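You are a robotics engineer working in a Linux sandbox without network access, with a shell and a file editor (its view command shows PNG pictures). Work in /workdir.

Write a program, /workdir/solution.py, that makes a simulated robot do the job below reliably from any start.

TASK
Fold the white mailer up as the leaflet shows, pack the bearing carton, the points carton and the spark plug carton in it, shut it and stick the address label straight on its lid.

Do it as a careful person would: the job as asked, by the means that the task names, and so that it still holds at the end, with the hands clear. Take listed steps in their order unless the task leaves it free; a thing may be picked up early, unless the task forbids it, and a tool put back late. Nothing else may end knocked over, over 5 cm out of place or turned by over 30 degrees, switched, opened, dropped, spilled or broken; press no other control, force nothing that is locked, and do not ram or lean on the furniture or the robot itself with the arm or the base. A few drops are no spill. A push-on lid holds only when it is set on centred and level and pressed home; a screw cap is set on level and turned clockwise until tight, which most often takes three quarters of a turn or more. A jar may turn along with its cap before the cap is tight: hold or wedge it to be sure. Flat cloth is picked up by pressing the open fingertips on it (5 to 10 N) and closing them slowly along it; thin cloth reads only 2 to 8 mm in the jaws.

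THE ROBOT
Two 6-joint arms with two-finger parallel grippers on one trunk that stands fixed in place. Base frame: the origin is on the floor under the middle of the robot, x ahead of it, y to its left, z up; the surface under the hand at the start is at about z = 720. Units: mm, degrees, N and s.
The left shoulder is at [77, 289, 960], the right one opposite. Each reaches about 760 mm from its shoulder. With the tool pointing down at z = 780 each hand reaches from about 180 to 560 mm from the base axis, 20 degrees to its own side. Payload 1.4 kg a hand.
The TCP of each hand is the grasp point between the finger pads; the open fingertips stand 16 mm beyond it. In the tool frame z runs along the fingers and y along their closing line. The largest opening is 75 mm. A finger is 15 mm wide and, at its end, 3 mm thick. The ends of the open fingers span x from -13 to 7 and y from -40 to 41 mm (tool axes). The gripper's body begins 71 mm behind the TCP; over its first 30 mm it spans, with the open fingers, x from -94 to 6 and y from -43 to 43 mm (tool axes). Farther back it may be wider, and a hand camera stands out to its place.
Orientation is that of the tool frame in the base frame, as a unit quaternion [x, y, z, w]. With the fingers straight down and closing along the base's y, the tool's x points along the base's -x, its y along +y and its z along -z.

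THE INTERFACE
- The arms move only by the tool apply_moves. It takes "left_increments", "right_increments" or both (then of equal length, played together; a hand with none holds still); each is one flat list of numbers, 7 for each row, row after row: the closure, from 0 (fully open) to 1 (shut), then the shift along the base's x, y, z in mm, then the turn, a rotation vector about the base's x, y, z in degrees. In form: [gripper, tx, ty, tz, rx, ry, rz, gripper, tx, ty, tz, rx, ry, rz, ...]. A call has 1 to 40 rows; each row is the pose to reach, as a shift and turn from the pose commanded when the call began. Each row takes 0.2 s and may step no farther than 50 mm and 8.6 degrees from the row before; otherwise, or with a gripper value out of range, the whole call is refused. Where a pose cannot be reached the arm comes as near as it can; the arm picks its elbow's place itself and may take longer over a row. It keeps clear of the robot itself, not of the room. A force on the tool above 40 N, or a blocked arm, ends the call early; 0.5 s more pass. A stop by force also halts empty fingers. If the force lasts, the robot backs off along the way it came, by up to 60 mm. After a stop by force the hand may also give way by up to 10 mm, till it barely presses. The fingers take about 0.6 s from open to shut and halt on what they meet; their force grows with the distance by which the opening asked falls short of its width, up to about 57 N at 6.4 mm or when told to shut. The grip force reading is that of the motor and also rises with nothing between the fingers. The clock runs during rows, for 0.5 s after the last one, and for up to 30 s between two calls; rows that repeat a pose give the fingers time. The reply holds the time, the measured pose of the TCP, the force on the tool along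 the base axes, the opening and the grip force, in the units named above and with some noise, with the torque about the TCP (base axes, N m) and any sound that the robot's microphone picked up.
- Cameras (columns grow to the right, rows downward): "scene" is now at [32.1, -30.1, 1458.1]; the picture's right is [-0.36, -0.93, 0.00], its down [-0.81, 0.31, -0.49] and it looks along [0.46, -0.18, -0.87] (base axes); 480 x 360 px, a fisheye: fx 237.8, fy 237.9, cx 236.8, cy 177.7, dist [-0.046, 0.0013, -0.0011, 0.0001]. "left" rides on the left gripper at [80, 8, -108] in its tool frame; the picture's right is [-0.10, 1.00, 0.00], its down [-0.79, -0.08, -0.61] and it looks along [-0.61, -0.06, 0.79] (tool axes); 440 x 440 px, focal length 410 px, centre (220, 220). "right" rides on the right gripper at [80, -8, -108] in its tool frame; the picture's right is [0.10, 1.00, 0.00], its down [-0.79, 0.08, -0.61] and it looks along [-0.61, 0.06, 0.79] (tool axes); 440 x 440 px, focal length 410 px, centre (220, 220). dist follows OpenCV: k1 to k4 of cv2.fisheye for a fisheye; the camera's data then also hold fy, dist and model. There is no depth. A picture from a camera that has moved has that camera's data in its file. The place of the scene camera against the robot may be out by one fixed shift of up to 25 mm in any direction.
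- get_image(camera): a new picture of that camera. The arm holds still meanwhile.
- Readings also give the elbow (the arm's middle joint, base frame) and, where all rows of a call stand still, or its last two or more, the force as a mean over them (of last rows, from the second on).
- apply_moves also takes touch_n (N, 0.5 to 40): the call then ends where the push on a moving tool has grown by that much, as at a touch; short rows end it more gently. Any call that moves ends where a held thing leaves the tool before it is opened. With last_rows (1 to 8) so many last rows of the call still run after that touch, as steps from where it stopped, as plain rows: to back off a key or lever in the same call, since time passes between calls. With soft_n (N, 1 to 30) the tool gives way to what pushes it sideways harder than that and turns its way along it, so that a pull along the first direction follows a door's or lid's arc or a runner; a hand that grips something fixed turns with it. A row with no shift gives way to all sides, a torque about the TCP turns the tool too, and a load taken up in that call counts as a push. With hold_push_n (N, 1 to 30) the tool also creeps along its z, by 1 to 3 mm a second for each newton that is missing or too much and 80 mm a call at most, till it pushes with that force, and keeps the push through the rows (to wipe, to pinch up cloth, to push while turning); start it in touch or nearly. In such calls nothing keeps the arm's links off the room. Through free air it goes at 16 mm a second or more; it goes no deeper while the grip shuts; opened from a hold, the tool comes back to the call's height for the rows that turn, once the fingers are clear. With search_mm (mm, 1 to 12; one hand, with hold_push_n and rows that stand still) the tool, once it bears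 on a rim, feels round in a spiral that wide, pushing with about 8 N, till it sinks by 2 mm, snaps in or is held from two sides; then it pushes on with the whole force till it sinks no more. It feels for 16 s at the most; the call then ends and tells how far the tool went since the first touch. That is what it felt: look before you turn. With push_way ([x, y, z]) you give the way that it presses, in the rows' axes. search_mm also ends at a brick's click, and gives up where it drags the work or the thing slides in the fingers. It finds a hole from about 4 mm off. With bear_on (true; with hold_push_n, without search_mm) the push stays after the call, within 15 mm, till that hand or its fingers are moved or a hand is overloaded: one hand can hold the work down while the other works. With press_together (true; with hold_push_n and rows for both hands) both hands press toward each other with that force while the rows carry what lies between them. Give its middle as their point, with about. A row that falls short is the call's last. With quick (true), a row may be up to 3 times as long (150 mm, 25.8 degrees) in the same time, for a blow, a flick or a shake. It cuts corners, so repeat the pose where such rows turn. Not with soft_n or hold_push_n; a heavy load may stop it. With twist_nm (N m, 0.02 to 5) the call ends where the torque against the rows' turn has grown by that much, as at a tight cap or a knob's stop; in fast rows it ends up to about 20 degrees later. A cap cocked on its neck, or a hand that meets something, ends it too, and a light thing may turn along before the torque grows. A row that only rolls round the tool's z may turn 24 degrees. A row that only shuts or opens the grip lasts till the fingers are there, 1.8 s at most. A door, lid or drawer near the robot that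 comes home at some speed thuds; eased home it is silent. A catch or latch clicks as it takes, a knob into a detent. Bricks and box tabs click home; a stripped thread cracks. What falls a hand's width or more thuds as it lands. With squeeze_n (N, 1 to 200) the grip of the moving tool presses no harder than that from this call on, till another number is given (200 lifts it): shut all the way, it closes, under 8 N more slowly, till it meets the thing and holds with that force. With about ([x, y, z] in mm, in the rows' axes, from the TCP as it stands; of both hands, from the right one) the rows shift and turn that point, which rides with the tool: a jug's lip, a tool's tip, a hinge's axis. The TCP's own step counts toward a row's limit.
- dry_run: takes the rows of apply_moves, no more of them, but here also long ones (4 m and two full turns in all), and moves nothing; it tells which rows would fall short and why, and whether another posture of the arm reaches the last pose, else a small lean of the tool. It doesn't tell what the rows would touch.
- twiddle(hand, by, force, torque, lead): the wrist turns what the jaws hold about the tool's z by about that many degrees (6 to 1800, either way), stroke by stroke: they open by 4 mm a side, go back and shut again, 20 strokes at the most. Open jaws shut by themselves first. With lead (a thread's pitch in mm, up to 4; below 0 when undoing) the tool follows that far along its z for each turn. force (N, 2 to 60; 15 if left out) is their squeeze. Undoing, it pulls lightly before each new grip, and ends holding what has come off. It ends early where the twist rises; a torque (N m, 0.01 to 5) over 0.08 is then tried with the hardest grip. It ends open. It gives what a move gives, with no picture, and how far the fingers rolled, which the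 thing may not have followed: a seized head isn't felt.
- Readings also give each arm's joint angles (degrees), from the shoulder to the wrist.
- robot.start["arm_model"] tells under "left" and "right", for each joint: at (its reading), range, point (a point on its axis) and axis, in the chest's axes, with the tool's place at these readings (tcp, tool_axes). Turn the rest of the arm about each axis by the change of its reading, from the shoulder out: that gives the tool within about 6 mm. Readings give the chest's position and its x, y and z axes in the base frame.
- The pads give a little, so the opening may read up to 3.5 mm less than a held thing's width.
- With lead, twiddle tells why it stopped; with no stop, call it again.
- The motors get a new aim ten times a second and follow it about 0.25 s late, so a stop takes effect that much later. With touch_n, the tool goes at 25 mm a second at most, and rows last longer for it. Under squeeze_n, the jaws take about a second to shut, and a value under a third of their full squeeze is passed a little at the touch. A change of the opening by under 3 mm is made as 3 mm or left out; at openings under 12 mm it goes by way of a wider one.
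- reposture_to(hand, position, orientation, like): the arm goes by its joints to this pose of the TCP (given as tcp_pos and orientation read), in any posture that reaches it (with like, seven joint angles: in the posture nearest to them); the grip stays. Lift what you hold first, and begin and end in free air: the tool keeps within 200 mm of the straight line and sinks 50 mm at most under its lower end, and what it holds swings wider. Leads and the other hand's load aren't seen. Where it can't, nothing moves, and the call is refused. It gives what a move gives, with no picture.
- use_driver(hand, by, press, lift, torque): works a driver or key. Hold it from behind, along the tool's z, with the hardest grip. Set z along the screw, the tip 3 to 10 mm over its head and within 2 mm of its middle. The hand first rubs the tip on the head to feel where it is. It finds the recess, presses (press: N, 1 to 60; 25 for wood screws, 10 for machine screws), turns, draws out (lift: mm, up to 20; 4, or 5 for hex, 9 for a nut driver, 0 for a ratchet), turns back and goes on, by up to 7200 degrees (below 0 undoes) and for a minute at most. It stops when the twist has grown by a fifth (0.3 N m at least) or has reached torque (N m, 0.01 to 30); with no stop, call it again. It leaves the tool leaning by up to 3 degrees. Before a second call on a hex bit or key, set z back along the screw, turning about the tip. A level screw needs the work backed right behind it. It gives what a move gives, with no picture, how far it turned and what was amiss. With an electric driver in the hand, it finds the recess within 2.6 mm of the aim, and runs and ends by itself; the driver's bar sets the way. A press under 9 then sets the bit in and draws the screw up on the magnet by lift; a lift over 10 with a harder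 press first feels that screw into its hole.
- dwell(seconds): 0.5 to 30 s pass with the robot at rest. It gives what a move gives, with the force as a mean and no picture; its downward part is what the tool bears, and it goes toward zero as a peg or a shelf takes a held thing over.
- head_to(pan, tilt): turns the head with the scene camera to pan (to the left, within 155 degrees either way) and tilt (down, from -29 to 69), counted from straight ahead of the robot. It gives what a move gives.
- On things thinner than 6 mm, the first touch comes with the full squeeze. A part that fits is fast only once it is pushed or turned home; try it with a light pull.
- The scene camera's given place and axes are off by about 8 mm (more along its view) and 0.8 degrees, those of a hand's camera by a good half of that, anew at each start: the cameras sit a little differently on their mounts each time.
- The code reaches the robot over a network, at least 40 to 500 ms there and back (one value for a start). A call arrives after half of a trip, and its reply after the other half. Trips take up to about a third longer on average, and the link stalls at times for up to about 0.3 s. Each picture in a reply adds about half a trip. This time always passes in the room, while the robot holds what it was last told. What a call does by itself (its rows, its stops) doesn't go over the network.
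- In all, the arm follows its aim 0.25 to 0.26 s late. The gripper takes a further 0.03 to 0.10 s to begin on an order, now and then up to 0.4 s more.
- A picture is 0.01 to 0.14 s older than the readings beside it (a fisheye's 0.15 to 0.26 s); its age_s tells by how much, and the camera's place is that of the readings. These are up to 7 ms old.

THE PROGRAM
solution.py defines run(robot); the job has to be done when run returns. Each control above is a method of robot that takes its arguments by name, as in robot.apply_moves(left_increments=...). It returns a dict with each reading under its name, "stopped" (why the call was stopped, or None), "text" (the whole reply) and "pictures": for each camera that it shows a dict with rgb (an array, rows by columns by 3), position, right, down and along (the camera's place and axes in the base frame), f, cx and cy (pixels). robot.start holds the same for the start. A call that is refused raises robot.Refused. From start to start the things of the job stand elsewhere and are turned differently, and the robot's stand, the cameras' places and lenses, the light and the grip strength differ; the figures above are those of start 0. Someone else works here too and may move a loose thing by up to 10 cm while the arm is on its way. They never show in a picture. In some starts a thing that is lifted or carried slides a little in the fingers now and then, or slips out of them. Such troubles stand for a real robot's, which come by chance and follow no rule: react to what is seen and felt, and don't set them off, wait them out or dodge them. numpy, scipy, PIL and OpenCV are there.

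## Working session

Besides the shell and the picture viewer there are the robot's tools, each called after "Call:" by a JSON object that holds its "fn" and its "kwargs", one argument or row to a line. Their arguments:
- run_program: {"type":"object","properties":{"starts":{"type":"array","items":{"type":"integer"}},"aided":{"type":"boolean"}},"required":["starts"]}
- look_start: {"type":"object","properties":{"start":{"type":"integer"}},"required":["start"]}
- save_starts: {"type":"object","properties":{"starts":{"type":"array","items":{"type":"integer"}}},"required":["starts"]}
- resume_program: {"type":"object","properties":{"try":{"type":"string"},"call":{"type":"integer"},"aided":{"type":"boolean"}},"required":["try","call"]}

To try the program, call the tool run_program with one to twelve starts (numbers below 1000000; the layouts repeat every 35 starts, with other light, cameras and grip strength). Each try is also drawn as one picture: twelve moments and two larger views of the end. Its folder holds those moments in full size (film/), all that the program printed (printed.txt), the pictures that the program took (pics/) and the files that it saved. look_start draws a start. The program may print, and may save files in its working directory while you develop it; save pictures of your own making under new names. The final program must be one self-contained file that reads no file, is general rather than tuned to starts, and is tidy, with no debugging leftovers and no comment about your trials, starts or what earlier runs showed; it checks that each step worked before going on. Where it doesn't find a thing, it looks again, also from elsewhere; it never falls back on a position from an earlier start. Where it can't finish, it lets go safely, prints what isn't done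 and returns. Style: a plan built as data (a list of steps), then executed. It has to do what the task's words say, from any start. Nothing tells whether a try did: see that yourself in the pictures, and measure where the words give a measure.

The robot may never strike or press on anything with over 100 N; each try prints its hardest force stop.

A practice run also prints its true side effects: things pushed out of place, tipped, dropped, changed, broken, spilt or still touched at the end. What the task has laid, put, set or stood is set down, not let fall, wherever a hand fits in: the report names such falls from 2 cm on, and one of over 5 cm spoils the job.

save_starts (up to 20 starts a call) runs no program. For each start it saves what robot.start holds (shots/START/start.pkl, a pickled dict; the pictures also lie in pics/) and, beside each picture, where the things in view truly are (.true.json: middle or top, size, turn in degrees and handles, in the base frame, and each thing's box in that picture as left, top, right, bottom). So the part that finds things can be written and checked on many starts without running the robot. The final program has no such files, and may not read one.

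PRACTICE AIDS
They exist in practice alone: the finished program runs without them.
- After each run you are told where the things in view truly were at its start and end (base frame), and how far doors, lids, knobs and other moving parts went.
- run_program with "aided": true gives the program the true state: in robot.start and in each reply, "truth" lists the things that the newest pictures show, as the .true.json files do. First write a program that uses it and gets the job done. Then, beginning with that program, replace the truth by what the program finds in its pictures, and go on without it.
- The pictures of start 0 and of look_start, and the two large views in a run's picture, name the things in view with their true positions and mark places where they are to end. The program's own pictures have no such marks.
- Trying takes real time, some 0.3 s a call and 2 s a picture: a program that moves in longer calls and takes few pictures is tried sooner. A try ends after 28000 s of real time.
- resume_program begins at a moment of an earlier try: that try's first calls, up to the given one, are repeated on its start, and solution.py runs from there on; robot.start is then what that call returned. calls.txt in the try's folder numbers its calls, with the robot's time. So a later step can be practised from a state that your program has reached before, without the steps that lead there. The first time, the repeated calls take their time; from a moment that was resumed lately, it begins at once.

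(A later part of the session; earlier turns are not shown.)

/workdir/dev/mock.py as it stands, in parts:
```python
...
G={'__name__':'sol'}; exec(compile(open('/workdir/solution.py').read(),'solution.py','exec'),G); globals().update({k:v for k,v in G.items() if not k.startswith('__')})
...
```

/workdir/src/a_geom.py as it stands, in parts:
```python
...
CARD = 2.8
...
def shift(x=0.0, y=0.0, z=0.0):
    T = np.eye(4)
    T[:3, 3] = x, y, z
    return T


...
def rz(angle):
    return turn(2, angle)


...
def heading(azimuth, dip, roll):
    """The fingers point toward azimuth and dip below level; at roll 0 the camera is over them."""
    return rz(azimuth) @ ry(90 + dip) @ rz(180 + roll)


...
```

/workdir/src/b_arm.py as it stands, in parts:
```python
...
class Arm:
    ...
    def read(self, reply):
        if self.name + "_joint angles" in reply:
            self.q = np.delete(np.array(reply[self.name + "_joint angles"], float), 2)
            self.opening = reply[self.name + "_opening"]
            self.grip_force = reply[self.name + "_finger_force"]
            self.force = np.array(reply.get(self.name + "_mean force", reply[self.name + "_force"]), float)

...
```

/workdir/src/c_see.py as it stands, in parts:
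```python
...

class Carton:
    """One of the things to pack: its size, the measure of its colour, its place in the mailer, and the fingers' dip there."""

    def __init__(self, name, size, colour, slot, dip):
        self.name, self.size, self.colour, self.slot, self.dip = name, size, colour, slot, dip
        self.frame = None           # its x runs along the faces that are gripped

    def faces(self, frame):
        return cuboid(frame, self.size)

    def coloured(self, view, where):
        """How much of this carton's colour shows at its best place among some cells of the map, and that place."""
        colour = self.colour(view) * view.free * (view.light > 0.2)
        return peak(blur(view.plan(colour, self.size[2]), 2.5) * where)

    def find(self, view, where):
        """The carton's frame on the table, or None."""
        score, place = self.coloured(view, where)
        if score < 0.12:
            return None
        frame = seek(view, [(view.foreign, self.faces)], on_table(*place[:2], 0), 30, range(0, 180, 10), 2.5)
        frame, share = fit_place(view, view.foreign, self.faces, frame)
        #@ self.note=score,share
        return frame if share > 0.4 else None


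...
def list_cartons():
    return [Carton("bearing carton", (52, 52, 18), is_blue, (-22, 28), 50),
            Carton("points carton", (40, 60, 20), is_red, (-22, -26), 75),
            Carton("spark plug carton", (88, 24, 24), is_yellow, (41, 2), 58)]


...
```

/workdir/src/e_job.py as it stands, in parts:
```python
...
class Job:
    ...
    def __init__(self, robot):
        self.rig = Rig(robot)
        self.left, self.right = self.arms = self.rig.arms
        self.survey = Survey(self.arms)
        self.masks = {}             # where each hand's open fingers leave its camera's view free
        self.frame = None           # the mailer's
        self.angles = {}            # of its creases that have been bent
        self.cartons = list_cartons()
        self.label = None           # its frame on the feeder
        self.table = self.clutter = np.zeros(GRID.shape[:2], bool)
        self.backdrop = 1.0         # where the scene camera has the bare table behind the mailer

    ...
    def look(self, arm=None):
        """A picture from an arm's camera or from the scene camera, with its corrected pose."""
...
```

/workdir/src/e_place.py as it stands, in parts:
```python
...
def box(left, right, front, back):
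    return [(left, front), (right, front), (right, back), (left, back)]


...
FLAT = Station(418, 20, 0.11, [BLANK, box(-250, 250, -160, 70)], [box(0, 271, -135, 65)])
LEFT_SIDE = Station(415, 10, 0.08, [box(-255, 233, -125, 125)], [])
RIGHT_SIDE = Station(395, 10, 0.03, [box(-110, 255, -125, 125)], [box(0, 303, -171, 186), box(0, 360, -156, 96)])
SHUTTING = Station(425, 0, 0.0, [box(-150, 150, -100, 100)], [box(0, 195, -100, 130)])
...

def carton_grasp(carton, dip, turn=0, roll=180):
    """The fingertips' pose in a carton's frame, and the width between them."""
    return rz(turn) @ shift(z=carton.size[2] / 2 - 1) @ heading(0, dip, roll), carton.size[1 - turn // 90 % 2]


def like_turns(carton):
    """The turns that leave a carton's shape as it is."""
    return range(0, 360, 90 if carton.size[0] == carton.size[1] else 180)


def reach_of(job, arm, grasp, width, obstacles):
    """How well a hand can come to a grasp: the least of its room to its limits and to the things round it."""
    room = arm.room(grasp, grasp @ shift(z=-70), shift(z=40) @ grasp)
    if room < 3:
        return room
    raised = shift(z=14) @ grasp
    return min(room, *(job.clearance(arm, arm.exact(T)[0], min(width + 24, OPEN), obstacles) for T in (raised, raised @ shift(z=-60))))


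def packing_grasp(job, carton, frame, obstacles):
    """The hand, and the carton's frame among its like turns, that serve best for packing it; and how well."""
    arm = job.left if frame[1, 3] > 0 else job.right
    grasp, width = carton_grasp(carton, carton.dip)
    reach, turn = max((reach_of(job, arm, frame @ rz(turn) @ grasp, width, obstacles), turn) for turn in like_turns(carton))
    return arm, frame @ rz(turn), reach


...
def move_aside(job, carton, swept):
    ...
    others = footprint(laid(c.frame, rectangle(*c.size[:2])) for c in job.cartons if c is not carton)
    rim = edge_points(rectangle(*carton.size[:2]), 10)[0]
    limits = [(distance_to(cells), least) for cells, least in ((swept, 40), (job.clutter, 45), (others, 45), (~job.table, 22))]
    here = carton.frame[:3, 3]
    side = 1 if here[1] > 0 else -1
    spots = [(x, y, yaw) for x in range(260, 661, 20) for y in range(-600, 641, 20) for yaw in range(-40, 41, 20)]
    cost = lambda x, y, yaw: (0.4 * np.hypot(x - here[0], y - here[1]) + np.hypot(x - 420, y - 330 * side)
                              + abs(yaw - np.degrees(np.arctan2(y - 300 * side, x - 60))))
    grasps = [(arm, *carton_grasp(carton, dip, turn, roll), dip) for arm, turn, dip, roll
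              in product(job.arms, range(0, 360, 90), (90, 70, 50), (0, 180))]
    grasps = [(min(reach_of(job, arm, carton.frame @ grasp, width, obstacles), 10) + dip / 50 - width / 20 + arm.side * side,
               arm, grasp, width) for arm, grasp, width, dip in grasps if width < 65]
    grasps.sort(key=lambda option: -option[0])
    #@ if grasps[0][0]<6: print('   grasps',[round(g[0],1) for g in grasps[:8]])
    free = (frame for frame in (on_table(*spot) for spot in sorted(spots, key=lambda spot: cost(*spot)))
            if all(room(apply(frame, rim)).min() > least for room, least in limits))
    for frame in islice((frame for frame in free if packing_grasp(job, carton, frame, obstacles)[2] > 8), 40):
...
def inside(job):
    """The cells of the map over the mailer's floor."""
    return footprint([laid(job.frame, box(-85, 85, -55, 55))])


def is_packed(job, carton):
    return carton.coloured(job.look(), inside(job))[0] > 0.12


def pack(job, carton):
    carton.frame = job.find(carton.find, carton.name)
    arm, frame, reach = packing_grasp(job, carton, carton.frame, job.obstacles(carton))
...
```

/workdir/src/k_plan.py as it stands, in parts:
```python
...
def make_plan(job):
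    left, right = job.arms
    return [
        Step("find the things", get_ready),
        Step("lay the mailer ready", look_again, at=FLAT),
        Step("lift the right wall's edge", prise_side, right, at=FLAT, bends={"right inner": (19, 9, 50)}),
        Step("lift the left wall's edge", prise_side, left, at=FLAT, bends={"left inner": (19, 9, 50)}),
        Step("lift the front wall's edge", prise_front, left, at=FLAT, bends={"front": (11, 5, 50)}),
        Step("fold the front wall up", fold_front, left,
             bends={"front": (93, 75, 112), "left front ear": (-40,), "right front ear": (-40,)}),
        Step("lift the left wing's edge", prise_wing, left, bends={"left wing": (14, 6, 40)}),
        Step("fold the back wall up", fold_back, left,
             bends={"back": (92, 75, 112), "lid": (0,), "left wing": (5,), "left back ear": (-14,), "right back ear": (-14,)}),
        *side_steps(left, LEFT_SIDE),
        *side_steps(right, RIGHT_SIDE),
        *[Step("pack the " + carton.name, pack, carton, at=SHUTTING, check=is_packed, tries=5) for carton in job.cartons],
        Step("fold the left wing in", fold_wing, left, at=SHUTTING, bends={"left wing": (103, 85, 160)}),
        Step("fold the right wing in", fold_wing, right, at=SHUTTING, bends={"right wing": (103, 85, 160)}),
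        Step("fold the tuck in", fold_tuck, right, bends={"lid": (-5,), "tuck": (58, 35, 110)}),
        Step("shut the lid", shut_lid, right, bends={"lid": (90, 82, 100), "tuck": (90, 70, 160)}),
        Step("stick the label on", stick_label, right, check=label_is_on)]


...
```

```bash
cd /workdir && cat dev/devlib.py dev/shape.py dev/mock.py dev/off.py dev/sheet.py dev/build.sh dev/plans.py
```

```text
import pickle, os, sys, copyreg
np.set_printoptions(precision=1,suppress=True,linewidth=200)
class Spy:
    """dev wrapper: counts calls, keeps the newest truth"""
    def __init__(s,robot,n=0): s.r=robot; s.n=n; s.start=robot.start; s.Refused=robot.Refused; s.truth={t['name']:t for t in robot.start.get('truth',[])}; s.last=robot.start
    def __getattr__(s,k):
        def f(**a):
            r=getattr(s.r,k)(**a); s.n+=1; s.last=r
            s.truth={t['name']:t for t in r.get('truth',[])}
            for key in r:
                if 'sound' in key or 'hear' in key or 'short' in key or 'reach' in key: print('   [%d] %s: %s'%(s.n,key,r[key]))
            for line in r.get('text','').splitlines():
                if re.search('click|thud|heard|crack',line): print('   [%d] TEXT'%s.n,line[:200])
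            if r.get('stopped'): print('   [%d] STOP'%s.n,r['stopped'])
            return r
        return f
def _arm(name,d):
    a=Arm.__new__(Arm); a.__dict__.update(d); return a
class P(pickle.Pickler):
    def persistent_id(s,o):
        if isinstance(o,Spy): return 'spy'
        if isinstance(o,(type,type(_arm))) and globals().get(o.__name__) is o: return 'cls:'+o.__name__
    def reducer_override(s,o):
        if globals().get(type(o).__name__) is type(o) and not isinstance(o,(type,Spy)): return copyreg._reconstructor,(type(o),object,None),o.__dict__
        return NotImplemented
def save(job,name):
    spy=job.rig.robot; job.assume=None
    with open(f'ck_{name}.pkl','wb') as f: P(f).dump((job,spy.n))
    print('CHECKPOINT',name,'call',spy.n)
def restore(robot,run,name):
    spy=Spy(robot)
    class U(pickle.Unpickler):
        def persistent_load(s,pid): return spy if pid=='spy' else globals()[pid[4:]]
    job,spy.n=U(open(f'/workdir/runs/{run}/ck_{name}.pkl','rb')).load()
    for a in job.arms: a.push=np.r_[a.push,np.zeros(6-len(a.push))]; a.extra=getattr(a,'extra',np.zeros(3))
    JOBS[:]=[job]
    return job
JOBS=[]
AB={'left':'L','right':'R','front':'f','back':'b','outer':'out','inner':'in','wall':'W','ear':'E','lid':'lid','wing':'wing','top':'top','tuck':'tuck','flap':''}
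def angles(job):
    T=job.rig.robot.truth; s=' '.join(''.join(AB[w] for w in n.split()[2:])+'=%d'%round(t['now']) for n,t in sorted(T.items()) if 'now' in t)
    m=T.get('white mailer')
    return s+(' | %s yaw %.0f tilt %s'%([int(v) for v in m['centre']],m['yaw'],m['tilt']) if m else '')
def where(job,arm): return '%s %s F%s w%.0f'%(arm.name[0],apply(inv(job.frame),arm.tip[:3,3]),rotate(inv(job.frame),arm.force),arm.opening)
def show(job,label,*cams):
    job.rig.wait()
    for c in cams:
        r=job.rig.call('get_image',camera=c); cv2.imwrite('s_%03d_%s_%s.png'%(job.rig.robot.n,label.replace(' ','_'),c),r['pictures'][c]['rgb'][...,::-1])
    print(f'[{job.rig.robot.n}]',label,*[where(job,a) for a in job.arms if a.tip[2,3]<915 or abs(a.tip[1,3])<400],'|',angles(job))
def brief(job,label,arm,cam,*keys):
    job.rig.wait()
    for c in cam.split():
        r=job.rig.call('get_image',camera=c); cv2.imwrite('s_%03d_%s_%s.png'%(job.rig.robot.n,label.replace(' ','_'),c),r['pictures'][c]['rgb'][...,::-1])
    print(f'[{job.rig.robot.n}]',label,where(job,arm),'g%.0f'%arm.grip_force,*[w for w in angles(job).split() if w.split('=')[0] in keys],angles(job).partition('|')[2].replace(', ',',').replace('yaw ','').replace(' tilt 0','') if keys else '')
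_wait=Rig.wait
def _logged(s,seconds=0.5):
    _wait(s,seconds)
    if isinstance(s.robot,Spy):
        with open('log.txt','a') as f:
            for a in s.arms: print(a.side,*a.aim,*a.q,*a.force,*s.robot.last[a.name+'_wrist_torque'],file=f)
Rig.wait=_logged
import re
def dry(job,arm,tips):
    origin=chain(arm.side,arm.aim)[0]; flat=[]
    for T in tips:
        T=T@inv(TIP); flat+=[1-arm.width/OPEN,*(T[:3,3]-origin[:3,3]),*rotvec(T@inv(origin))]
    return job.rig.robot.dry_run(**{arm.name+'_increments':[float(v) for v in flat]})
def finger(T,toward,width):
    return T@shift(0,-np.sign(T[:3,1]@toward)*(width/2+2),0)
def seen_tip(job,arm):
    v=job.look(arm); f,info,share=match_blank(v,job.frame,6)
    return inv(f)@arm.tip_at(arm.q),share
def now(job,name): return job.rig.robot.truth.get('white mailer '+name,{}).get('now',np.nan)
def quick_carry(job,arm,src,dst,width,z=6):
    rig=job.rig; best=None
    for k in (0,90,180,270):
        for lean in (0,15,30,40):
            G=rz(k)@tool((0,0,z+5*sin(lean)),(sin(lean),0,-cos(lean)),(-1,0,0)); room=min(arm.solve(P@shift(z=h)@G)[1] for P in (src,dst) for h in (0,80))-lean/3
            if best is None or room>best[0]: best=room,G
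    G=best[1]; rig.swing({arm:src@shift(z=90)@G}); rig.move({arm:[Way(src@shift(z=30)@G,width=75)]}); rig.settle(arm); rig.move({arm:[src@G]},60)
    rig.send({arm:[(arm.aim,0)]},squeeze_n=8); rig.move({arm:[src@shift(z=60)@G,dst@shift(z=60)@G,dst@shift(z=10)@G]}); rig.move({arm:[dst@G]},30); rig.send({arm:[(arm.aim,75)]},squeeze_n=200); rig.move({arm:[dst@shift(z=90)@G]})
def true_frame(job):
    t=job.rig.robot.truth.get('white mailer')
    if t and not globals().get('MOCK'): job.frame=on_table(t['centre'][0],t['centre'][1],t['yaw'])
    return job.frame
def ori(az,el,roll): return rz(az)@ry(90+el)@rz(180+roll)
_rmove=Rig.move
def _lmove(s,paths,speed=120.0,**o):
    _rmove(s,paths,speed,**o)
    if isinstance(s.robot,Spy) and not globals().get('MOCK'):
        with open('moves.txt','a') as f:
            B=JOBS[0].frame if JOBS and JOBS[0].frame is not None else np.eye(4)
            print(s.robot.n,*['%s want%s miss%s push%s w%.0f g%.0f'%(a.name[0],apply(inv(B),a.wanted[:3,3]).round(),rotate(inv(B),(a.tip-a.wanted)[:3,3]).round(),rotate(inv(B),a.push[:3]),a.opening,a.grip_force) for a in paths],file=f)
Rig.move=_lmove
NOTE=[]; LEANS=[]
def log_view(job,view,name):
    if globals().get('MOCK'): return
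    spy=job.rig.robot; p=spy.last['pictures'][name]
    pickle.dump(dict(picture=p,pose=view.pose,free=np.packbits(view.free>0),truth=spy.truth,frame=job.frame,angles=job.angles),open('v_%04d_%s.pkl'%(spy.n,name),'wb'))
def short(n): return ''.join(AB[w] for w in n.split())
def true_angles(job):
    out={}
    for n,t in job.rig.robot.truth.items():
        if 'now' in t: out[' '.join(w for w in n.split()[2:] if w not in('wall','flap') and not(w=='lid' and 'lid ' in n))]=t['now']
    return out
def log_locate(job,frame,angles,share,unsure):
    t=job.rig.robot.truth.get('white mailer'); A=true_angles(job)
    print('[%d] at'%job.rig.robot.n,frame[:2,3].round(),'%.1f'%yaw_of(frame),'share %.2f'%share,'err %s'%np.r_[frame[:2,3]-t['centre'][:2],wrap(yaw_of(frame)-t['yaw'])] if t else '',
          *['%s=%.0f%s'%(short(n),a,'/%.0f'%A[n] if n in A else '') for n,a in angles.items() if n in unsure or abs(a-A.get(n,a))>6])
def log_map(job,view):
    im=np.dstack([view.plan(view.rgb[...,k]) for k in (2,1,0)]).astype(np.uint8); im[job.clutter,2]=255; im[job.table&~grown(job.table,-1)]=(255,0,255)
    for c in job.cartons: cv2.polylines(im,[cell(laid(c.frame,rectangle(*c.size[:2]))).round().astype(np.int32)],True,(0,255,0))
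    cv2.imwrite('map_%d.png'%job.rig.robot.n,im.transpose(1,0,2)[::-1,::-1])
    for n,f in [(c.name,c.frame) for c in job.cartons]+[('address label',job.label)]:
        t=job.rig.robot.truth.get(n); print('   ',n,f[:2,3].round(),round(yaw_of(f)),t and np.r_[f[:2,3]-t['centre'][:2],(yaw_of(f)-t['yaw']+45)%90-45])
STRICT=True
def play(robot,first=0,last=99,source=None):
    """dev driver: steps first..last, a checkpoint after each"""
    job=restore(robot,*source) if source else Job(Spy(robot)); JOBS[:]=[job]; job.assume={}
    for k,step in list(enumerate(make_plan(job)))[first:last+1]:
        print('==',k,step.title,'t=%.0f'%job.rig.robot.last.get('t',0)); LEANS.clear(); job.assume=dict(job.angles)
        ok=carry_out(job,step)
        if LEANS: print('   lean',max(LEANS,key=lambda l:l[1]))
        if not ok: print('GAVE UP',step.title); show(job,'failed','scene','left','right'); return job
        save(job,'s%d'%k)
    return job
from scipy.spatial import ConvexHull, cKDTree
def _hullpts(v,step=4):
    v=np.array(v,float); h=ConvexHull(v); out=[]
    for a,b,c in v[h.simplices]:
        n=int(max(np.linalg.norm(a-b),np.linalg.norm(a-c),np.linalg.norm(b-c))/step)+1
        i,j=np.meshgrid(np.arange(n+1),np.arange(n+1)); m=i+j<=n
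        out.append(a+np.outer(i[m]/n,b-a)+np.outer(j[m]/n,c-a))
    p=np.vstack(out); _,k=np.unique((p/(step*0.7)).round(),axis=0,return_index=True); return np.vstack([p[k],v])
def _box(x,y,z): return [(a,b,c) for a in x for b in y for c in z]
def _cyl(c,r,z): return [(c[0]+r*cos(a),c[1]+r*sin(a),h) for a in range(0,360,30) for h in z]
FINGER=[_hullpts([(-4,0,16.5),(6,0,16.5),(-4,1.5,16.5),(6,1.5,16.5),(6,0,0),(6,6,0),(-13,0,0),(-10,6,0)],2),
        _hullpts([(6,0,0),(6,6,0),(-13,0,0),(-10,6,0),(-30,0,-10),(-50,0,-32),(6,13,-20),(-35,13,-20),(6,0,-57),(6,30,-45),(6,30,-57),(-70,0,-45),(-60,28,-45),(-90,0,-53),(-90,0,-57),(-90,28,-57)])]
FINGER=np.vstack(FINGER)
PLATE=_hullpts(_box((-95,6),(-50,50),(-57,-85)),6); MOTOR=_hullpts(_cyl((-44,0),29,(-85,-195)),7)
def hand_points(side,width):
    cam=_hullpts(_box((76,100),(8*side-14,8*side+14),(-104,-132)),6); stalk=_hullpts(_box((-15,80),(-6,6),(-118,-128)),6)
    f=FINGER+[0,width/2,0]
    return dict(f1=f,f2=f*[1,-1,1],plate=PLATE,motor=MOTOR,cam=cam,stalk=stalk)
_HP={}
def hand_cloud(side,width):
    k=(side,round(width))
    if k not in _HP:
        d=hand_points(side,k[1]); _HP[k]=np.vstack(list(d.values())),np.concatenate([[n]*len(p) for n,p in d.items()])
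    return _HP[k]
def hand_gap(Ta,wa,Tb,wb):
    a,na=hand_cloud(1,wa); b,nb=hand_cloud(-1,wb)
    d,i=cKDTree(apply(Ta,a)).query(apply(Tb,b)); j=d.argmin(); return d[j],na[i[j]],nb[j]
def _panelpts(name,step=3):
    o=np.array(PANELS[name][3]); lo,hi=o.min(0),o.max(0)
    g=np.array([(x,y) for x in np.arange(lo[0],hi[0],step) for y in np.arange(lo[1],hi[1],step) if cv2.pointPolygonTest(o.astype(np.float32),(float(x),float(y)),False)>=0])
    g=np.vstack([g,edge_points(o,2)[0][:,:2]]); return np.c_[g,np.full(len(g),CARD/2)]
_PP={}; TOUCH=set()
_BLOCK=_hullpts(_box((-32,32),(-30,30),(25,95)),9); _LINK=_hullpts(_box((-100,-20),(-34,34),(-30,45)),10)
def wrist_cloud(side,q):
    """the wrist's motor block and the end of the forearm, in the base frame"""
    _,P,A=chain(side,q); z=A[4]*side; x=unit(P[4]-P[3]); T=shift(*P[4]); T[:3,:3]=np.c_[x,np.cross(z,x),z]
    u=unit(P[2]-P[3]); ring=np.array([30*(cos(a)*A[3]+sin(a)*np.cross(A[3],u)) for a in range(0,360,30)])
    return np.vstack([apply(T,_BLOCK),apply(T,_LINK),(P[3]+np.arange(0,200,12)[:,None,None]*u+ring).reshape(-1,3)])
def clearances(side,tip,width,ang,B,skip=(),near=12):
    """hand (tip pose in the base frame) against panels, table, deck"""
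    if not _PP: _PP.update({n:_panelpts(n) for n in PANELS})
    p,names=hand_cloud(side,width); p=apply(tip@inv(TIP),p); wc=wrist_cloud(side,joints_for(side,tip@inv(TIP))[0]); p=np.vstack([p,wc]); names=np.r_[names,['wrist']*len(wc)]; tree=cKDTree(apply(inv(B),p)); out=[]
    for n in PANELS:
        if n in skip: continue
        d,i=tree.query(apply(folded(n,ang),_PP[n]),distance_upper_bound=near+2); j=d.argmin()
        if d[j]<near:
            along=-apply(inv(tip),p[i[j]])[2]
            if not(along<20 and (abs(folded(n,ang)[2,2])>0.999 or n in TOUCH)): out.append('%s:%s@%.0f=%.0f'%(n,names[i[j]],along,d[j]-1.4))
    body=p[apply(inv(tip),p)[:,2]<-30]
    if body[:,2].min()<TABLE+near: out.append('table=%.0f'%(body[:,2].min()-TABLE))
    q,room=joints_for(side,tip@inv(TIP)); P=chain(side,q)[1]
    if room<10: out.append('ROOM=%.0f q=%s'%(room,q.round()))
    if (P[4][0]<205 and P[4][2]<975) or ((p[:,0]<165)&(p[:,2]>800)&(p[:,2]<920)).any(): out.append('DECK')
    return out
"""offline run of the plan with an ideal robot and ideal sight: mock.py layouts [first last] ; V=1 for clearances"""
import sys,os,time,numpy as np
sys.path.insert(0,'/workdir/dev'); os.makedirs('/tmp/mock',exist_ok=True); os.chdir('/tmp/mock')
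from lay import layout
G={'__name__':'sol'}; exec(compile(open('/workdir/solution.py').read(),'solution.py','exec'),G); globals().update({k:v for k,v in G.items() if not k.startswith('__')})
G['MOCK']=True; V=int(os.environ.get('V',0))
def call(s,control,**a):
    for arm in s.arms: arm.q=arm.goal.copy(); arm.opening=arm.width
    s.heard+='click'; return {'stopped':None}
Rig.call=call; Rig.wait=lambda s,seconds=0:None; Rig.settle=lambda s,*a,**k:None
G['brief']=G['show']=G['save']=G['check_held']=G['log_view']=lambda *a:None
Job.look=lambda s,arm=None:type('V',(),dict(foreign=None,light=0))(); Job.locate=lambda s,*a:None; Job.calibrate=lambda s,n:None; Job.map_table=lambda s:None
Job.find=lambda s,finder,what:s.label if what=='label' else finder.__self__.frame
Carton.find=lambda s,v,w:s.frame; Carton.note=0; G['fit_place']=lambda v,i,f,frame,rise=0:(frame,1); G['seek']=lambda v,p,f,*a:f; G['is_packed']=G['label_is_on']=lambda *a:True
def links(side,q):
    P=chain(side,q)[1]
    return np.vstack([np.linspace(P[2],P[3],16),np.linspace(P[3],P[4],5)])
def cloud(side,q,w,fingers):
    p,n=hand_cloud(side,w); keep=np.ones(len(p),bool) if fingers else ~np.isin(n,('f1','f2'))
    return apply(chain(side,q)[0],p[keep]),n[keep]
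def hgap(qa,wa,qb,wb,fingers):
    if np.linalg.norm((chain(1,qa)[0]-chain(-1,qb)[0])[:3,3])>480: return 999,''
    a,na=cloud(1,qa,wa,fingers); b,nb=cloud(-1,qb,wb,fingers); la,lb=links(1,qa),links(-1,qb); ta,tb=cKDTree(a),cKDTree(b)
    d,i=ta.query(b,distance_upper_bound=120); j=d.argmin(); out=[(d[j],na[min(i[j],len(a)-1)]+'/'+nb[j])]
    d,i=ta.query(lb); out.append((d.min()-35,na[i[d.argmin()]]+'/link')); d,i=tb.query(la); out.append((d.min()-35,'link/'+nb[i[d.argmin()]]))
    out.append((cKDTree(la).query(lb)[0].min()-70,'link/link'))
    return min(out)
_send=Rig.send; _move=G['_rmove']
def move(s,paths,speed=120.0,**o):
    before={arm:(arm.goal,arm.aim,arm.width) for arm in s.arms}; sent={}; n0=len(LEANS); trace={arm:[] for arm in s.arms}; give=Arm.give
    def g(arm,q,f):
        if sys._getframe(1).f_code.co_name=='move': trace[arm].append(q)
        return give(arm,q,f)
    Arm.give=g; Rig.send=lambda s,aims,**o:sent.update(aims)
    try: _move(s,paths,speed,**o)
    finally: Arm.give=give; Rig.send=_send
    n=max(map(len,sent.values())); job=JOBS[0]; notes={}; gc=gw=(999,'')
    things=[(c.name[:5],cKDTree(face_points(c.faces(c.frame),5))) for c in job.cartons]+[('feeder',cKDTree(face_points(feeder_faces(job.label),6)))]
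    for k in sorted(set(range(0,n,max(1,n//6)))|{n-1}) if V else ():
        st=[(trace[a][k],*sent[a][k]) if a in sent else before[a] for a in s.arms]
        true=[x[0]+a.bent(x[0],a.errors) for a,x in zip(s.arms,st)]
        gc=min(gc,hgap(st[0][1],st[0][2],st[1][1],st[1][2],False)); gw=min(gw,hgap(true[0],st[0][2],true[1],st[1][2],True))
        for a,x in zip(s.arms,st):
            if a not in sent: continue
            dq=np.abs(x[1]-x[0]).max()
            if dq>11: notes[a.name[0]+' LOAD']=min(notes.get(a.name[0]+' LOAD',(99,)),(-dq,''))
            p=apply(a.tip_at(x[0])@inv(TIP),hand_cloud(a.side,x[2])[0][::3])
            for nm,tree in things:
                d=tree.query(p,distance_upper_bound=9)[0].min()
                if d<8 and not any(f.name in('pick','set_down','pack','move_aside') and getattr(sys._getframe(i).f_locals.get('carton'),'name','')[:5]==nm for i,f in enumerate(__import__('traceback').extract_stack()[::-1])): notes[a.name[0]+' '+nm]=min(notes.get(a.name[0]+' '+nm,(99,)),(d,''))
            ang=getattr(job,'assume',None)
            if ang is not None and V>1:
                for c in clearances(a.side,a.tip_at(x[0]),x[2],ang((k+1)/n) if callable(ang) else ang,job.frame,near=6):
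                    key,_,v=c.partition('='); key,_,at=key.partition('@'); key=a.name[0]+' '+key
                    if 'ROOM' not in key: notes[key]=min(notes.get(key,(99,)),(float(v.split()[0]) if v else 0,at))
    for a in sent: a.aim,a.width=sent[a][-1]
    call(s,'')
    t=' '.join(['cmd %.0f %s'%gc]*int(gc[0]<40)+['true %.0f %s'%gw]*int(gw[0]<15)+['[%s%s %.0f]'%(k,'@'+v[1] if v[1] else '',v[0]) for k,v in notes.items()])
    lean=max(LEANS[n0:],key=lambda l:l[1],default=('',0))
    if lean[1]>(5 if V else 10): t+=' lean %s %.0f'%lean
    if t: print('    %s:'%'/'.join('%s%d'%(f.name[:9],f.lineno) for f in __import__('traceback').extract_stack()[-4:] if f.filename=='solution.py' and f.name not in ('move','follow','swing','draw_back','swing_to')),t)
Rig.follow=lambda s,paths,most=6,speed=80,**o:move(s,paths,speed,**o)
Rig.move=move
_drag=drag; _shove=shove
def drag(job,T): print('    drag',T[:2,3].round(),round(yaw_of(T))); _drag(job,T)
def shove(job,a,T): print('    shove',a.name,T[:2,3].round(),round(yaw_of(T))); _shove(job,a,T)
G['drag']=drag; G['shove']=shove
first,last=map(int,sys.argv[2:4]) if len(sys.argv)>3 else (0,99)
for n in eval('['+sys.argv[1]+']'):
    class R: start=pickle.load(open(f'/workdir/shots/{n}/start.pkl','rb')); Refused=KeyError
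    job=Job(Spy(R())); JOBS[:]=[job]; T=layout(n); t0=time.time()
    fr=lambda name,d,turn=0:on_table(*T[name]['centre'][:2],T[name]['yaw']+turn) if name in T else on_table(*d)
    job.frame=fr('white mailer',None); job.label=shift(z=75)@fr('address label',(560,-330,0),90)
    for c,d,turn in zip(job.cartons,((585,336,10),(520,-200,0),(600,420,0)),(0,90,0)): c.frame=fr(c.name,d,turn)
    edge=min([300]+[c.frame[0,3]-38 for c in job.cartons]+[job.frame[0,3]-110])
    job.table=(GRID[...,0]>edge)&(GRID[...,0]<1000)&(np.abs(GRID[...,1]-job.frame[1,3])<600)
    job.clutter=footprint(laid(*f) for f in feeder_faces(job.label)+label_faces(job.label))|(GRID[...,0]>750)&(np.abs(GRID[...,1]-job.frame[1,3])<300)
    job.park(); print('#### layout',n,[round(s.place(job)[1,3]) for s in STATIONS])
    for k,step in enumerate(make_plan(job)):
        if k>last: break
        job.assume=dict(job.angles)
        if k<first:
            if step.at: job.frame=step.at.place(job)
            if k==1:
                for c,p in zip(job.cartons,((500,480,20),(340,-420,-20),(370,480,20))): c.frame=on_table(*p)
            if step.action is pack: step.arguments[0].frame=job.frame@shift(*step.arguments[0].slot,CARD)@rz(90)
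            job.angles.update({m:u[0] for m,u in step.bends.items()}); continue
        if V: print('  ==',k,step.title)
        try: step.do(job)
        except Failed as e: print('  FAILED',k,step.title,e,[(f.name,f.lineno) for f in __import__('traceback').extract_tb(e.__traceback__)][2:-1]); job.assume=None; job.let_go(); job.angles.update({m:u[0] for m,u in step.bends.items()})
    print('   %.0f s'%(time.time()-t0))
import json,glob,pickle,time,sys,re,os
NOTE=[];LEANS=[]
exec(re.sub(r'(?m)^( *)#@ ',r'\1',''.join(open(f).read() for f in sorted(glob.glob('/workdir/src/*.py')))))
np.set_printoptions(precision=1,suppress=True,linewidth=200)
def load(f):
    d=pickle.load(open(f,'rb')); v=View(d['picture']); v.pose=d['pose']; v.free=np.unpackbits(d['free'])[:v.free.size].reshape(v.free.shape).astype(np.float32); v.d=d; return v
def views(run,name=''): return sorted(glob.glob(f'/workdir/runs/{run}*/v_*{name}*.pkl'))
def draw(v,faces=(),zoom=3,crop=None):
    im=v.rgb[...,::-1].copy(); im[v.free<.5]=im[v.free<.5]*[.5,1,.5]; im=cv2.resize(im,None,fx=zoom,fy=zoom,interpolation=cv2.INTER_CUBIC)
    for T,p in faces: cv2.polylines(im,[(((v.project(laid(T,p))+.5)*zoom-.5)*8).round().astype(np.int32)],True,(255,0,255),1,cv2.LINE_AA,3)
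    return im if crop is None else im[crop[1]*zoom:crop[3]*zoom,crop[0]*zoom:crop[2]*zoom]
def sheet(ims,n):
    ims=list(ims); ims+=[0*ims[0]]*(-len(ims)%n); cv2.imwrite('/workdir/v/a.png',np.vstack([np.hstack(ims[i:i+n]) for i in range(0,len(ims),n)]))
import cv2,glob,sys,os,numpy as np
# contact sheet of the s_*.png of the newest (or given) run: sheet.py [run] [pattern] [first] [last] [size]
run=sys.argv[1] if len(sys.argv)>1 and sys.argv[1]!='-' else os.path.basename(max(glob.glob('/workdir/runs/*'),key=os.path.getmtime))
pat=sys.argv[2] if len(sys.argv)>2 else ''
f=sorted(glob.glob(f'/workdir/runs/{run}/s_*{pat}*.png'),key=lambda x:int(os.path.basename(x).split('_')[1]))
if len(sys.argv)>4: f=f[int(sys.argv[3]):int(sys.argv[4])]
S=int(sys.argv[5]) if len(sys.argv)>5 else 330
ims=[]
for x in f:
    im=cv2.imread(x); im=im[70:270,140:340] if 'scene' in x else im[::-1,::-1]
    im=cv2.resize(im,(S,S),interpolation=cv2.INTER_CUBIC if 'scene' in x else cv2.INTER_AREA); cv2.putText(im,os.path.basename(x)[2:-4],(3,14),0,.5,(0,255,255),1); ims.append(im)
if os.path.exists('/workdir/v/a.png'): os.remove('/workdir/v/a.png')
if ims:
    n=min(len(ims),1700//S); ims+=[0*ims[0]]*(-len(ims)%n)
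    cv2.imwrite('/workdir/v/a.png',np.vstack([np.hstack(ims[i:i+n]) for i in range(0,len(ims),n)]))
print(run,len(f))
#!/bin/bash
cd /workdir; cat src/*.py dev/devlib.py dev/shape.py $1 | sed -E 's/^( *)#@ /\1/' > solution.py; python3 -m py_compile solution.py
import sys,json,pickle,glob
exec(''.join(open(f).read() for f in sorted(glob.glob('/workdir/src/[abc]_*.py'))))
ims=[]
xs=np.arange(1000,49,-3.5); ys=np.arange(600,-601,-3.5)
px=lambda p:np.c_[(600-p[:,1])/3.5,(1000-p[:,0])/3.5].round().astype(np.int32)
for n in range(int(sys.argv[1]),int(sys.argv[2])):
    s=pickle.load(open(f'shots/{n}/start.pkl','rb')); v=View(s['pictures']['scene'])
    im=np.ascontiguousarray(v.plan(shift(z=TABLE),xs,ys).transpose(1,0,2)[...,::-1]).astype(np.uint8)
    T={}
    for c in ('scene','left','right'):
        for t in json.load(open(f'shots/{n}/pics/000_{c}.true.json'))['things']: T[t['name']]=t
    for k,t in T.items():
        if k=='white mailer': cv2.polylines(im,[px(apply(on_table(*t['centre'][:2],t['yaw']),np.c_[BLANK,np.zeros(len(BLANK))]))],True,(255,0,255),1)
        elif 'carton' in k or 'label' in k:
            a,b=np.array(t['size'][:2])/2; cv2.polylines(im,[px(apply(on_table(*t['centre'][:2],t['yaw']),[(a,b,0),(-a,b,0),(-a,-b,0),(a,-b,0)]))],True,(0,255,255),1)
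    cv2.polylines(im,[px(apply(on_table(420,0,-90),np.c_[BLANK,np.zeros(len(BLANK))]))],True,(255,255,0),1)
    cv2.putText(im,str(n),(3,18),0,.7,(0,255,255),2); ims.append(im)
ims+=[0*ims[0]]*(-len(ims)%5)
cv2.imwrite('v/a.png',np.vstack([np.hstack(ims[i:i+5]) for i in range(0,len(ims),5)]))
```

```bash
cd /workdir && python3 - <<'E'
import re
def sub(f,a,b,n=1):
    s=open(f).read(); assert a in s,(f,a); open(f,'w').write(s.replace(a,b) if n==0 else s.replace(a,b,n))
sub('src/e_job.py',"""        self.cartons = list_cartons()
""","""        self.cartons = list_cartons()       # those that are still on the table
""")
sub('src/e_place.py',"""def is_packed(job, carton):
    return carton.coloured(job.look(), inside(job))[0] > 0.12
""","""def is_packed(job, carton):
    packed = carton.coloured(job.look(), inside(job))[0] > 0.12
    if packed:
        job.cartons.remove(carton)
    return packed
""")
sub('src/e_place.py',"box(-255, 233, -125, 125)","box(-275, 233, -125, 125)")
sub('src/e_place.py',"box(-110, 255, -125, 125)","box(-110, 275, -125, 125)")
sub('src/k_plan.py',"for carton in job.cartons],","for carton in job.cartons],")
sub('dev/mock.py',"G['is_packed']=G['label_is_on']=lambda *a:True","G['label_is_on']=lambda *a:True; Carton.coloured=lambda *a:(1,0)")
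sub('dev/mock.py',"step.arguments[0].frame=job.frame@shift(*step.arguments[0].slot,CARD)@rz(90)","job.cartons.remove(step.arguments[0])")
E
cat dev/lay.py; cat dev/pack0.py dev/label0.py; cat dev/x.py; dev/build.sh dev/x.py; V=2 timeout 400 python3 -u dev/mock.py 18
```

```text
import json,glob,numpy as np
def layout(n):
    T={}
    for f in glob.glob(f'/workdir/shots/{n}/pics/*.true.json'):
        for t in json.load(open(f))['things']: T[t['name']]=t
    return T
def keep(job,name): A=job.assume; save(job,name); job.assume=A
def pack1(job,arm,name,size,across,slot,G,slide):
    rig=job.rig; t=rig.robot.truth.get(name) if name in rig.robot.truth and not globals().get('MOCK') else {'centre':SRC[name][:2],'yaw':SRC[name][2]}
    src=on_table(*t['centre'][:2],t['yaw'])
    dst=job.frame@slot
    turns=(0,90,180,270) if size[0]==size[1] else (0,180)
    src=max((src@rz(k) for k in turns),key=lambda P:min(arm.solve(P@shift(z=h)@G)[1] for h in (0,80)))
    rig.swing({arm:Way(src@shift(z=90)@G,min(75,across+30))}); rig.move({arm:[src@shift(z=30)@G]}); rig.settle(arm); rig.move({arm:[src@G]},60)
    rig.grip(arm,0,8); rig.wait(2); f0=arm.force.copy()
    rig.move({arm:[src@shift(z=85)@G]}); brief(job,'lifted',arm,'')
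    side=shift(*rotate(job.frame,(-70*arm.side,-35,0))); rig.swing({arm:shift(*rotate(job.frame,(-190*arm.side,-50,0)))@dst@shift(z=85)@G}); rig.move({arm:[side@dst@shift(z=78)@G,dst@shift(z=72)@G]}); rig.settle(arm)
    rig.move({arm:[dst@shift(z=6)@G]},60); rig.settle(arm); rig.move({arm:[shift(*rotate(job.frame,(slide,0,0)))@dst@shift(z=1)@G]},30); dst=shift(*rotate(job.frame,(slide,0,0)))@dst
    rig.move({arm:[dst@shift(z=-2)@G]},30); brief(job,'down',arm,arm.name)
    rig.grip(arm,across+7); rig.move({arm:[dst@shift(z=72)@G,side@dst@shift(z=85)@G]},80); rig.swing({arm:job.frame@shift(-220*arm.side,-40,170)@heading(90-70*arm.side,60,180)})
    show(job,'packed','scene'); t=rig.robot.truth.get(name)
    if t and not globals().get('MOCK'): true_frame(job); print(name,apply(inv(job.frame),t['centre']),t['yaw']-yaw_of(job.frame))
SRC={'bearing carton':(395,443,40),'spark plug carton':(565,334,-166),'points carton':(448,-269,-75)}
def run(robot):
    job=restore(robot,'058_start18','sides')
    rig,L,R=job.rig,job.left,job.right; show(job,'start','scene'); true_frame(job)
    job.assume=dict(TRAY)
    pack1(job,L,'bearing carton',(52,52,18),52,shift(-24,0,CARD)@rz(90),shift(0,0,8)@heading(0,58,180),0)
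    pack1(job,R,'points carton',(60,40,20),40,shift(32,0,CARD)@rz(90),shift(0,0,9)@heading(0,58,180),-30)
    pack1(job,L,'spark plug carton',(88,24,24),24,shift(43,0,CARD)@rz(90),shift(0,0,12)@heading(0,58,180),0)
    keep(job,'packed')
    TOUCH.update([a+b for a in ('left ','right ') for b in ('outer','inner','top','front ear')])
    away=shift(-220,-40,170)@heading(20,60,180)
    release=hold_side(job,R)
    turn_flap(job,L,'left wing',-205,33,160,(0,0)); flatten_flap(job,L,'left wing',-190,35,-1,4.5,(0,0),0); job.swing(L,away); release(); job.swing(R,away); show(job,'wing','scene'); true_frame(job)
    release=hold_side(job,L)
    turn_flap(job,R,'left wing',-205,33,160,(0,0)); flatten_flap(job,R,'left wing',-190,35,-1,4.5,(0,0),0); keep(job,'wings')
    turn_flap(job,R,'tuck',65,-14,280,(15,-28)); job.swing(R,away); release(); job.swing(L,away); show(job,'flaps','scene'); true_frame(job); keep(job,'flaps')
def lab(job,s,*cams):
    show(job,s,*cams); t=job.rig.robot.truth.get('address label'); print('    ',t and (apply(inv(job.frame),t['centre']),t['yaw']-yaw_of(job.frame),t['tilt'],t['foot_top_z']))
def run(robot):
    job=restore(robot,'068_start18','label')
    rig,L,R=job.rig,job.left,job.right; job.frame=on_table(460,34,-87)
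    job.assume={**TRAY,'lid':90,'tuck':90,'left wing':103,'right wing':103}; TOUCH.add('lid')
    F=job.frame@shift(17,45,61.5)@rz(90)
    slant=5; free=62
    G=lambda dip:ry(dip)@tool((0,0,0),(cos(slant),sin(slant),0),(0,-1,0))
    P=lambda a,h=0:F@shift(-free*cos(a),0,free*sin(a)+h)@G(28)
    job.swing(L,shift(-120,35,85)@heading(-12,45,180))
    rig.move({R:[P(38,60),P(38,8)]}); rig.settle(R); lab(job,'above','left','right')
    for a in (38,30,20,10,5):
        rig.move({R:[P(a)]},30); rig.settle(R); lab(job,'a%d'%a,'left')
    press=lambda x,y,h=0:shift(x,y,61.5+h)@heading(-15,58,180)
    job.move(L,Way(press(17,22,20),0),press(17,22,6)); rig.settle(L); job.move(L,press(17,22),Way(push=(0,0,-7)),speed=30); lab(job,'pressed','left','right')
    rig.grip(R,6); lab(job,'open','left','right')
    rig.move({R:[shift(*rotate(job.frame,(0,-15,5)))@P(5)]},20); lab(job,'out1','left','right')
    rig.move({R:[shift(*rotate(job.frame,(0,-35,15)))@P(5)]},20); lab(job,'out2','left','right')
    job.move(L,SLACK,press(17,22,25),shift(-120,35,85)@heading(-12,45,180)); lab(job,'off','left','right')
    save(job,'stuck')
def run(robot): play(robot,0,1)
#### layout 18 [20, 10, 55, 0]
  == 0 find the things
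  == 1 lay the mailer ready
   aside bearing carton [612. 225. 720.] 66 -> [440. 360.] 0 left 10 52
   close look bearing carton [0. 0. 0.] 0.0 0
   aside points carton [ 446. -271.  720.] 20 -> [ 420. -320.] 0 right 11 40
   close look points carton [0. 0. 0.] 0.0 0
    drag [418.  20.] -90
  == 2 lift the right wall's edge
  == 3 lift the left wall's edge
  == 4 lift the front wall's edge
  == 5 fold the front wall up
    do2086/fold_fron1582: [l DECK 0] [l front:f1@-0 3]
    do2086/fold_fron1584: [l front:f1@-1 4] [l DECK 0] [l front:f2@-0 -1]
  == 6 lift the left wing's edge
  == 7 fold the back wall up
    fold_back1628/hold_down1553: [r front:plate@81 4]
    fold_back1640: [l left wing:plate@73 4] [l left wing:f1@41 -1]
    do2086/fold_back1642: [l left wing:f1@59 -1]
    fold_back1646: [l left wing:f1@26 -1] [l left wing:f2@27 -1]
    fold_back1648/<lambda>1555: [r front:plate@81 4]
    fold_back1650: [l left wing:f2@34 -1] [l left wing:f1@27 -1]
    do2086/fold_back1660: [r back:f1@-1 -1]
    do2086/fold_back1662: [l left wing:f2@43 -1]
    do2086/fold_back1670: [l left wing:f1@41 -1]
    do2086/fold_back1672: [l left wing:f1@25 -1]
    do2086/fold_back1674: [l left wing:f1@26 -1]
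  == 8 fold the left ears in
    fold_ears1718/hold_floo1563: [r lid:plate@73 3]
    fold_ears1718/hold_floo1565: [r lid:plate@73 3]
    fold_ear1696: [l left back ear:f1@26 3] [l left wing:plate@73 -0] [l left wing:f2@68 -1]
    fold_ears1720/fold_ear1699: [l left wing:f1@67 -1] [l left wing:plate@78 -1]
    fold_ears1721/fold_ear1694: [l left front ear:f2@24 3]
    fold_ear1696: [l left front ear:f2@22 1]
    fold_ears1723/<lambda>1567: [r lid:plate@73 4]
  == 9 roll the left wall over
    fold_side1756/right_wal1710: [l left wing:f2@44 1]
    do2086/fold_side1758: [l beari 6]
    do2086/fold_side1760: [l beari 4] [l spark 6]
    fold_side1762: [l left inner:f2@31 -1]
7.0 [-96.2  80.4] 4.9 [-58.5  71.4] 4.7 [-58.9  64.7] 4.6 [-59.3  57.9] 4.4 [-59.5  51.1] 4.3 [-61.6  44.6] 4.2 [-65.   38.2] 4.2 [-70.8  32. ] 4.2 [-80.2  25.8]   == 10 fold the right ears in
    shove right [395.  55.] -89
    shove1323: [r front:f1@22 -1]
    fold_ears1718/hold_floo1563: [l lid:plate@73 3] [l tuck:wrist@149 2]
    fold_ears1718/hold_floo1565: [l lid:plate@73 3] [l tuck:wrist@149 2]
    fold_ear1696: [r right back ear:f2@26 3] [r right wing:plate@73 -0]
    fold_ears1720/fold_ear1699: [r right wing:plate@73 0]
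    fold_ears1721/fold_ear1694: [r right front ear:f1@24 3]
    fold_ear1696: [r right front ear:f1@22 1] [r right wing:wrist@156 2]
    fold_ears1723/<lambda>1567: [l lid:plate@73 3] [l tuck:wrist@149 2]
  == 11 roll the right wall over
    fold_side1762: [r right inner:f1@29 -1]
7.0 [-96.1  80.2] 4.9 [-58.4  71.4] 4.7 [-58.8  64.7] 4.6 [-59.3  57.9] 4.4 [-59.4  51.2] 4.3 [-61.5  44.7] 4.3 [-64.8  38.4] 4.2 [-70.4  32.2] 4.2 [-79.5  26.2]   == 12 pack the bearing carton
    shove right [425.   0.] -90
    shove1323: [r front:f2@26 -1]
   close look bearing carton [0. 0. 0.] 0.0 0
    do2086/pack1489: [l lid:f2@65 2] [l tuck:plate@73 0]
    do2086/pack1491/set_down1408: [l lid:f1@69 1] [l tuck:plate@73 -1] [l lid:plate@73 -0]
    do2086/pack1491/set_down1411: [l lid:plate@73 1]
    do2086/pack1493: [l beari 4] [l lid:plate@73 -0] [l tuck:plate@78 4]
  == 13 pack the points carton
   close look points carton [0. 0. 0.] 0.0 0
    do2086/pack1491/set_down1408: [r tuck:wrist@145 -1]
    do2086/pack1491/set_down1411: [r lid:wrist@146 -1] [r tuck:wrist@174 -1]
    do2086/pack1493: [r point 4] [r tuck:wrist@145 -1]
  == 14 pack the spark plug carton
   close look spark plug carton [0. 0. 0.] 0.0 0
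    do2086/pack1493: [l spark 4]
  == 15 fold the left wing in
    fold_wing1889/hold_side1817: [r front:f1@36 4]
    fold_wing1889/hold_side1820: [r front:f1@36 4]
    fold_wing1890/turn_flap1850: [l left wing:f2@27 -1]
    turn_flap1853: [l left wing:f2@26 -1]
    fold_wing1895/release1824: [r front:f1@36 4]
  == 16 fold the right wing in
    fold_wing1889/hold_side1817: [l front:f2@36 4]
    fold_wing1889/hold_side1820: [l front:f2@36 4]
    turn_flap1853: [r right wing:f1@26 -1]
    fold_wing1895/release1824: [l front:f2@36 4]
  == 17 fold the tuck in
    fold_tuck1901/hold_side1817: [l front:f2@36 4]
    fold_tuck1901/hold_side1820: [l front:f2@36 4]
    fold_tuck1902/turn_flap1850: [r tuck:f2@26 2]
    turn_flap1853: [r tuck:f1@22 -1] [r right wing:f1@38 -0]
    fold_tuck1902/turn_flap1856: [r right wing:f1@38 0]
    fold_tuck1905/release1824: [l front:f2@36 4]
  == 18 shut the lid
    shut_lid1948: [r lid:f2@23 -1] [r tuck:f1@31 -1] [r tuck:f2@39 -1]
    shut_lid1948: [r tuck:f2@39 -1] [r lid:f2@34 -1]
    shut_lid1948: [r tuck:f2@39 -1] [r lid:f2@34 -1]
    shut_lid1948: [r tuck:f2@39 -1] [r lid:f2@34 -1]
    shut_lid1948: [r tuck:f2@39 -1] [r lid:f2@34 -1]
    shut_lid1948: [r tuck:f2@39 -1] [r lid:f2@34 -1]
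    shut_lid1948: [r tuck:f2@39 -1] [r lid:f2@34 -1]
    shut_lid1948: [r tuck:f2@39 -1] [r lid:f2@34 -1]
    shut_lid1948: [r tuck:f2@39 -1] [r lid:f2@34 -1]
    shut_lid1948: [r tuck:f2@39 -1] [r lid:f2@34 -1]
    shut_lid1948: [r tuck:f2@39 -1] [r lid:f2@34 -1]
    shut_lid1948: [r tuck:f2@39 -1] [r lid:f2@34 -1]
    do2086/shut_lid1952: [r tuck:f1@24 -1]
    do2086/shut_lid1958: [r LOAD -12]
  == 19 stick the label on
   label 30 5 [ 0.  0. -6.] 0.0 1
    do2086/stick_lab2025/peel_labe2011: [r feeder 6]
    do2086/stick_lab2025/peel_labe2016: [r feeder 7]
    do2086/stick_lab2033: [r DECK 0]
    do2086/stick_lab2033: [r DECK 0]
    do2086/stick_lab2038: cmd 26 plate/plate
    do2086/stick_lab2041: cmd 31 plate/plate [r DECK 0]
    do2086/stick_lab2042: [r DECK 0]
    stick_lab2043/stand_off1150: cmd 13 link/plate
   32 s
```

```bash
cd /workdir && cat > dev/ed.py <<'E'
def sub(f,a,b,n=1):
    f='/workdir/src/'+f+'.py' if '/' not in f else '/workdir/'+f
    s=open(f).read(); assert a in s,(f,a); assert n==0 or s.count(a)==1,(f,a,s.count(a)); open(f,'w').write(s.replace(a,b))
def between(f,a,b,new):
    """replace from the start of a up to the start of b"""
    f='/workdir/src/'+f+'.py' if '/' not in f else '/workdir/'+f
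    s=open(f).read(); assert s.count(a)==1,(f,a,s.count(a)); i=s.index(a); j=s.index(b,i+1) if b else len(s); open(f,'w').write(s[:i]+new+s[j:])
E
cd dev && python3 - <<'E'
from ed import *
between('c_see','class Carton:','    def faces(self, frame):','''class Carton:
    """One of the things to pack: its size, the test of its colour, its place in the mailer, and how it is held for that."""

    def __init__(self, name, size, colour, slot, dip, ahead):
        self.name, self.size, self.colour, self.slot = name, size, colour, slot
        self.frame = None           # its x runs along the faces that are gripped for packing
        self.packing_grasp = shift(ahead) @ self.grasp(dip)[0], size[1]

    def grasp(self, dip, turn=0, roll=180):
        """The fingertips' pose in the carton's frame, and the width between them."""
        return rz(turn) @ shift(z=self.size[2] / 2 - 1) @ heading(0, dip, roll), self.size[1 - turn // 90 % 2]

    def like_turns(self):
        """The turns that leave the carton's shape as it is."""
        return range(0, 360, 90 if self.size[0] == self.size[1] else 180)

''')
sub('c_see','(-22, 28), 50)','(-22, 28), 48, -5)')
sub('c_see','(-22, -26), 75)','(-22, -26), 65, 7)')
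sub('c_see','(41, 2), 58)','(41, 2), 58, 0)')
between('e_place','def carton_grasp(','def reach_of(','')
sub('e_place','carton_grasp(carton, carton.dip)','carton.packing_grasp',0)
sub('e_place','carton_grasp(carton, dip, turn, roll)','carton.grasp(dip, turn, roll)')
sub('e_place','like_turns(carton)','carton.like_turns()',0)
sub('e_place','packing_grasp(job,','packing_hand(job,',0)
E
cd ..; dev/build.sh dev/x.py; V=2 timeout 400 python3 -u dev/mock.py 18 12 14
```

```text
#### layout 18 [20, 10, 55, 0]
  == 12 pack the bearing carton
    shove right [425.   0.] -90
    shove1332: [r front:f2@16 -1]
   close look bearing carton [0. 0. 0.] 0.0 0
    do2085/pack1492: [l beari 4]
  == 13 pack the points carton
   close look points carton [0. 0. 0.] 0.0 0
    do2085/pack1492: [r point 4]
  == 14 pack the spark plug carton
   close look spark plug carton [0. 0. 0.] 0.0 0
    do2085/pack1485: [l spark 7]
    do2085/pack1492: [l spark 4]
   3 s
```

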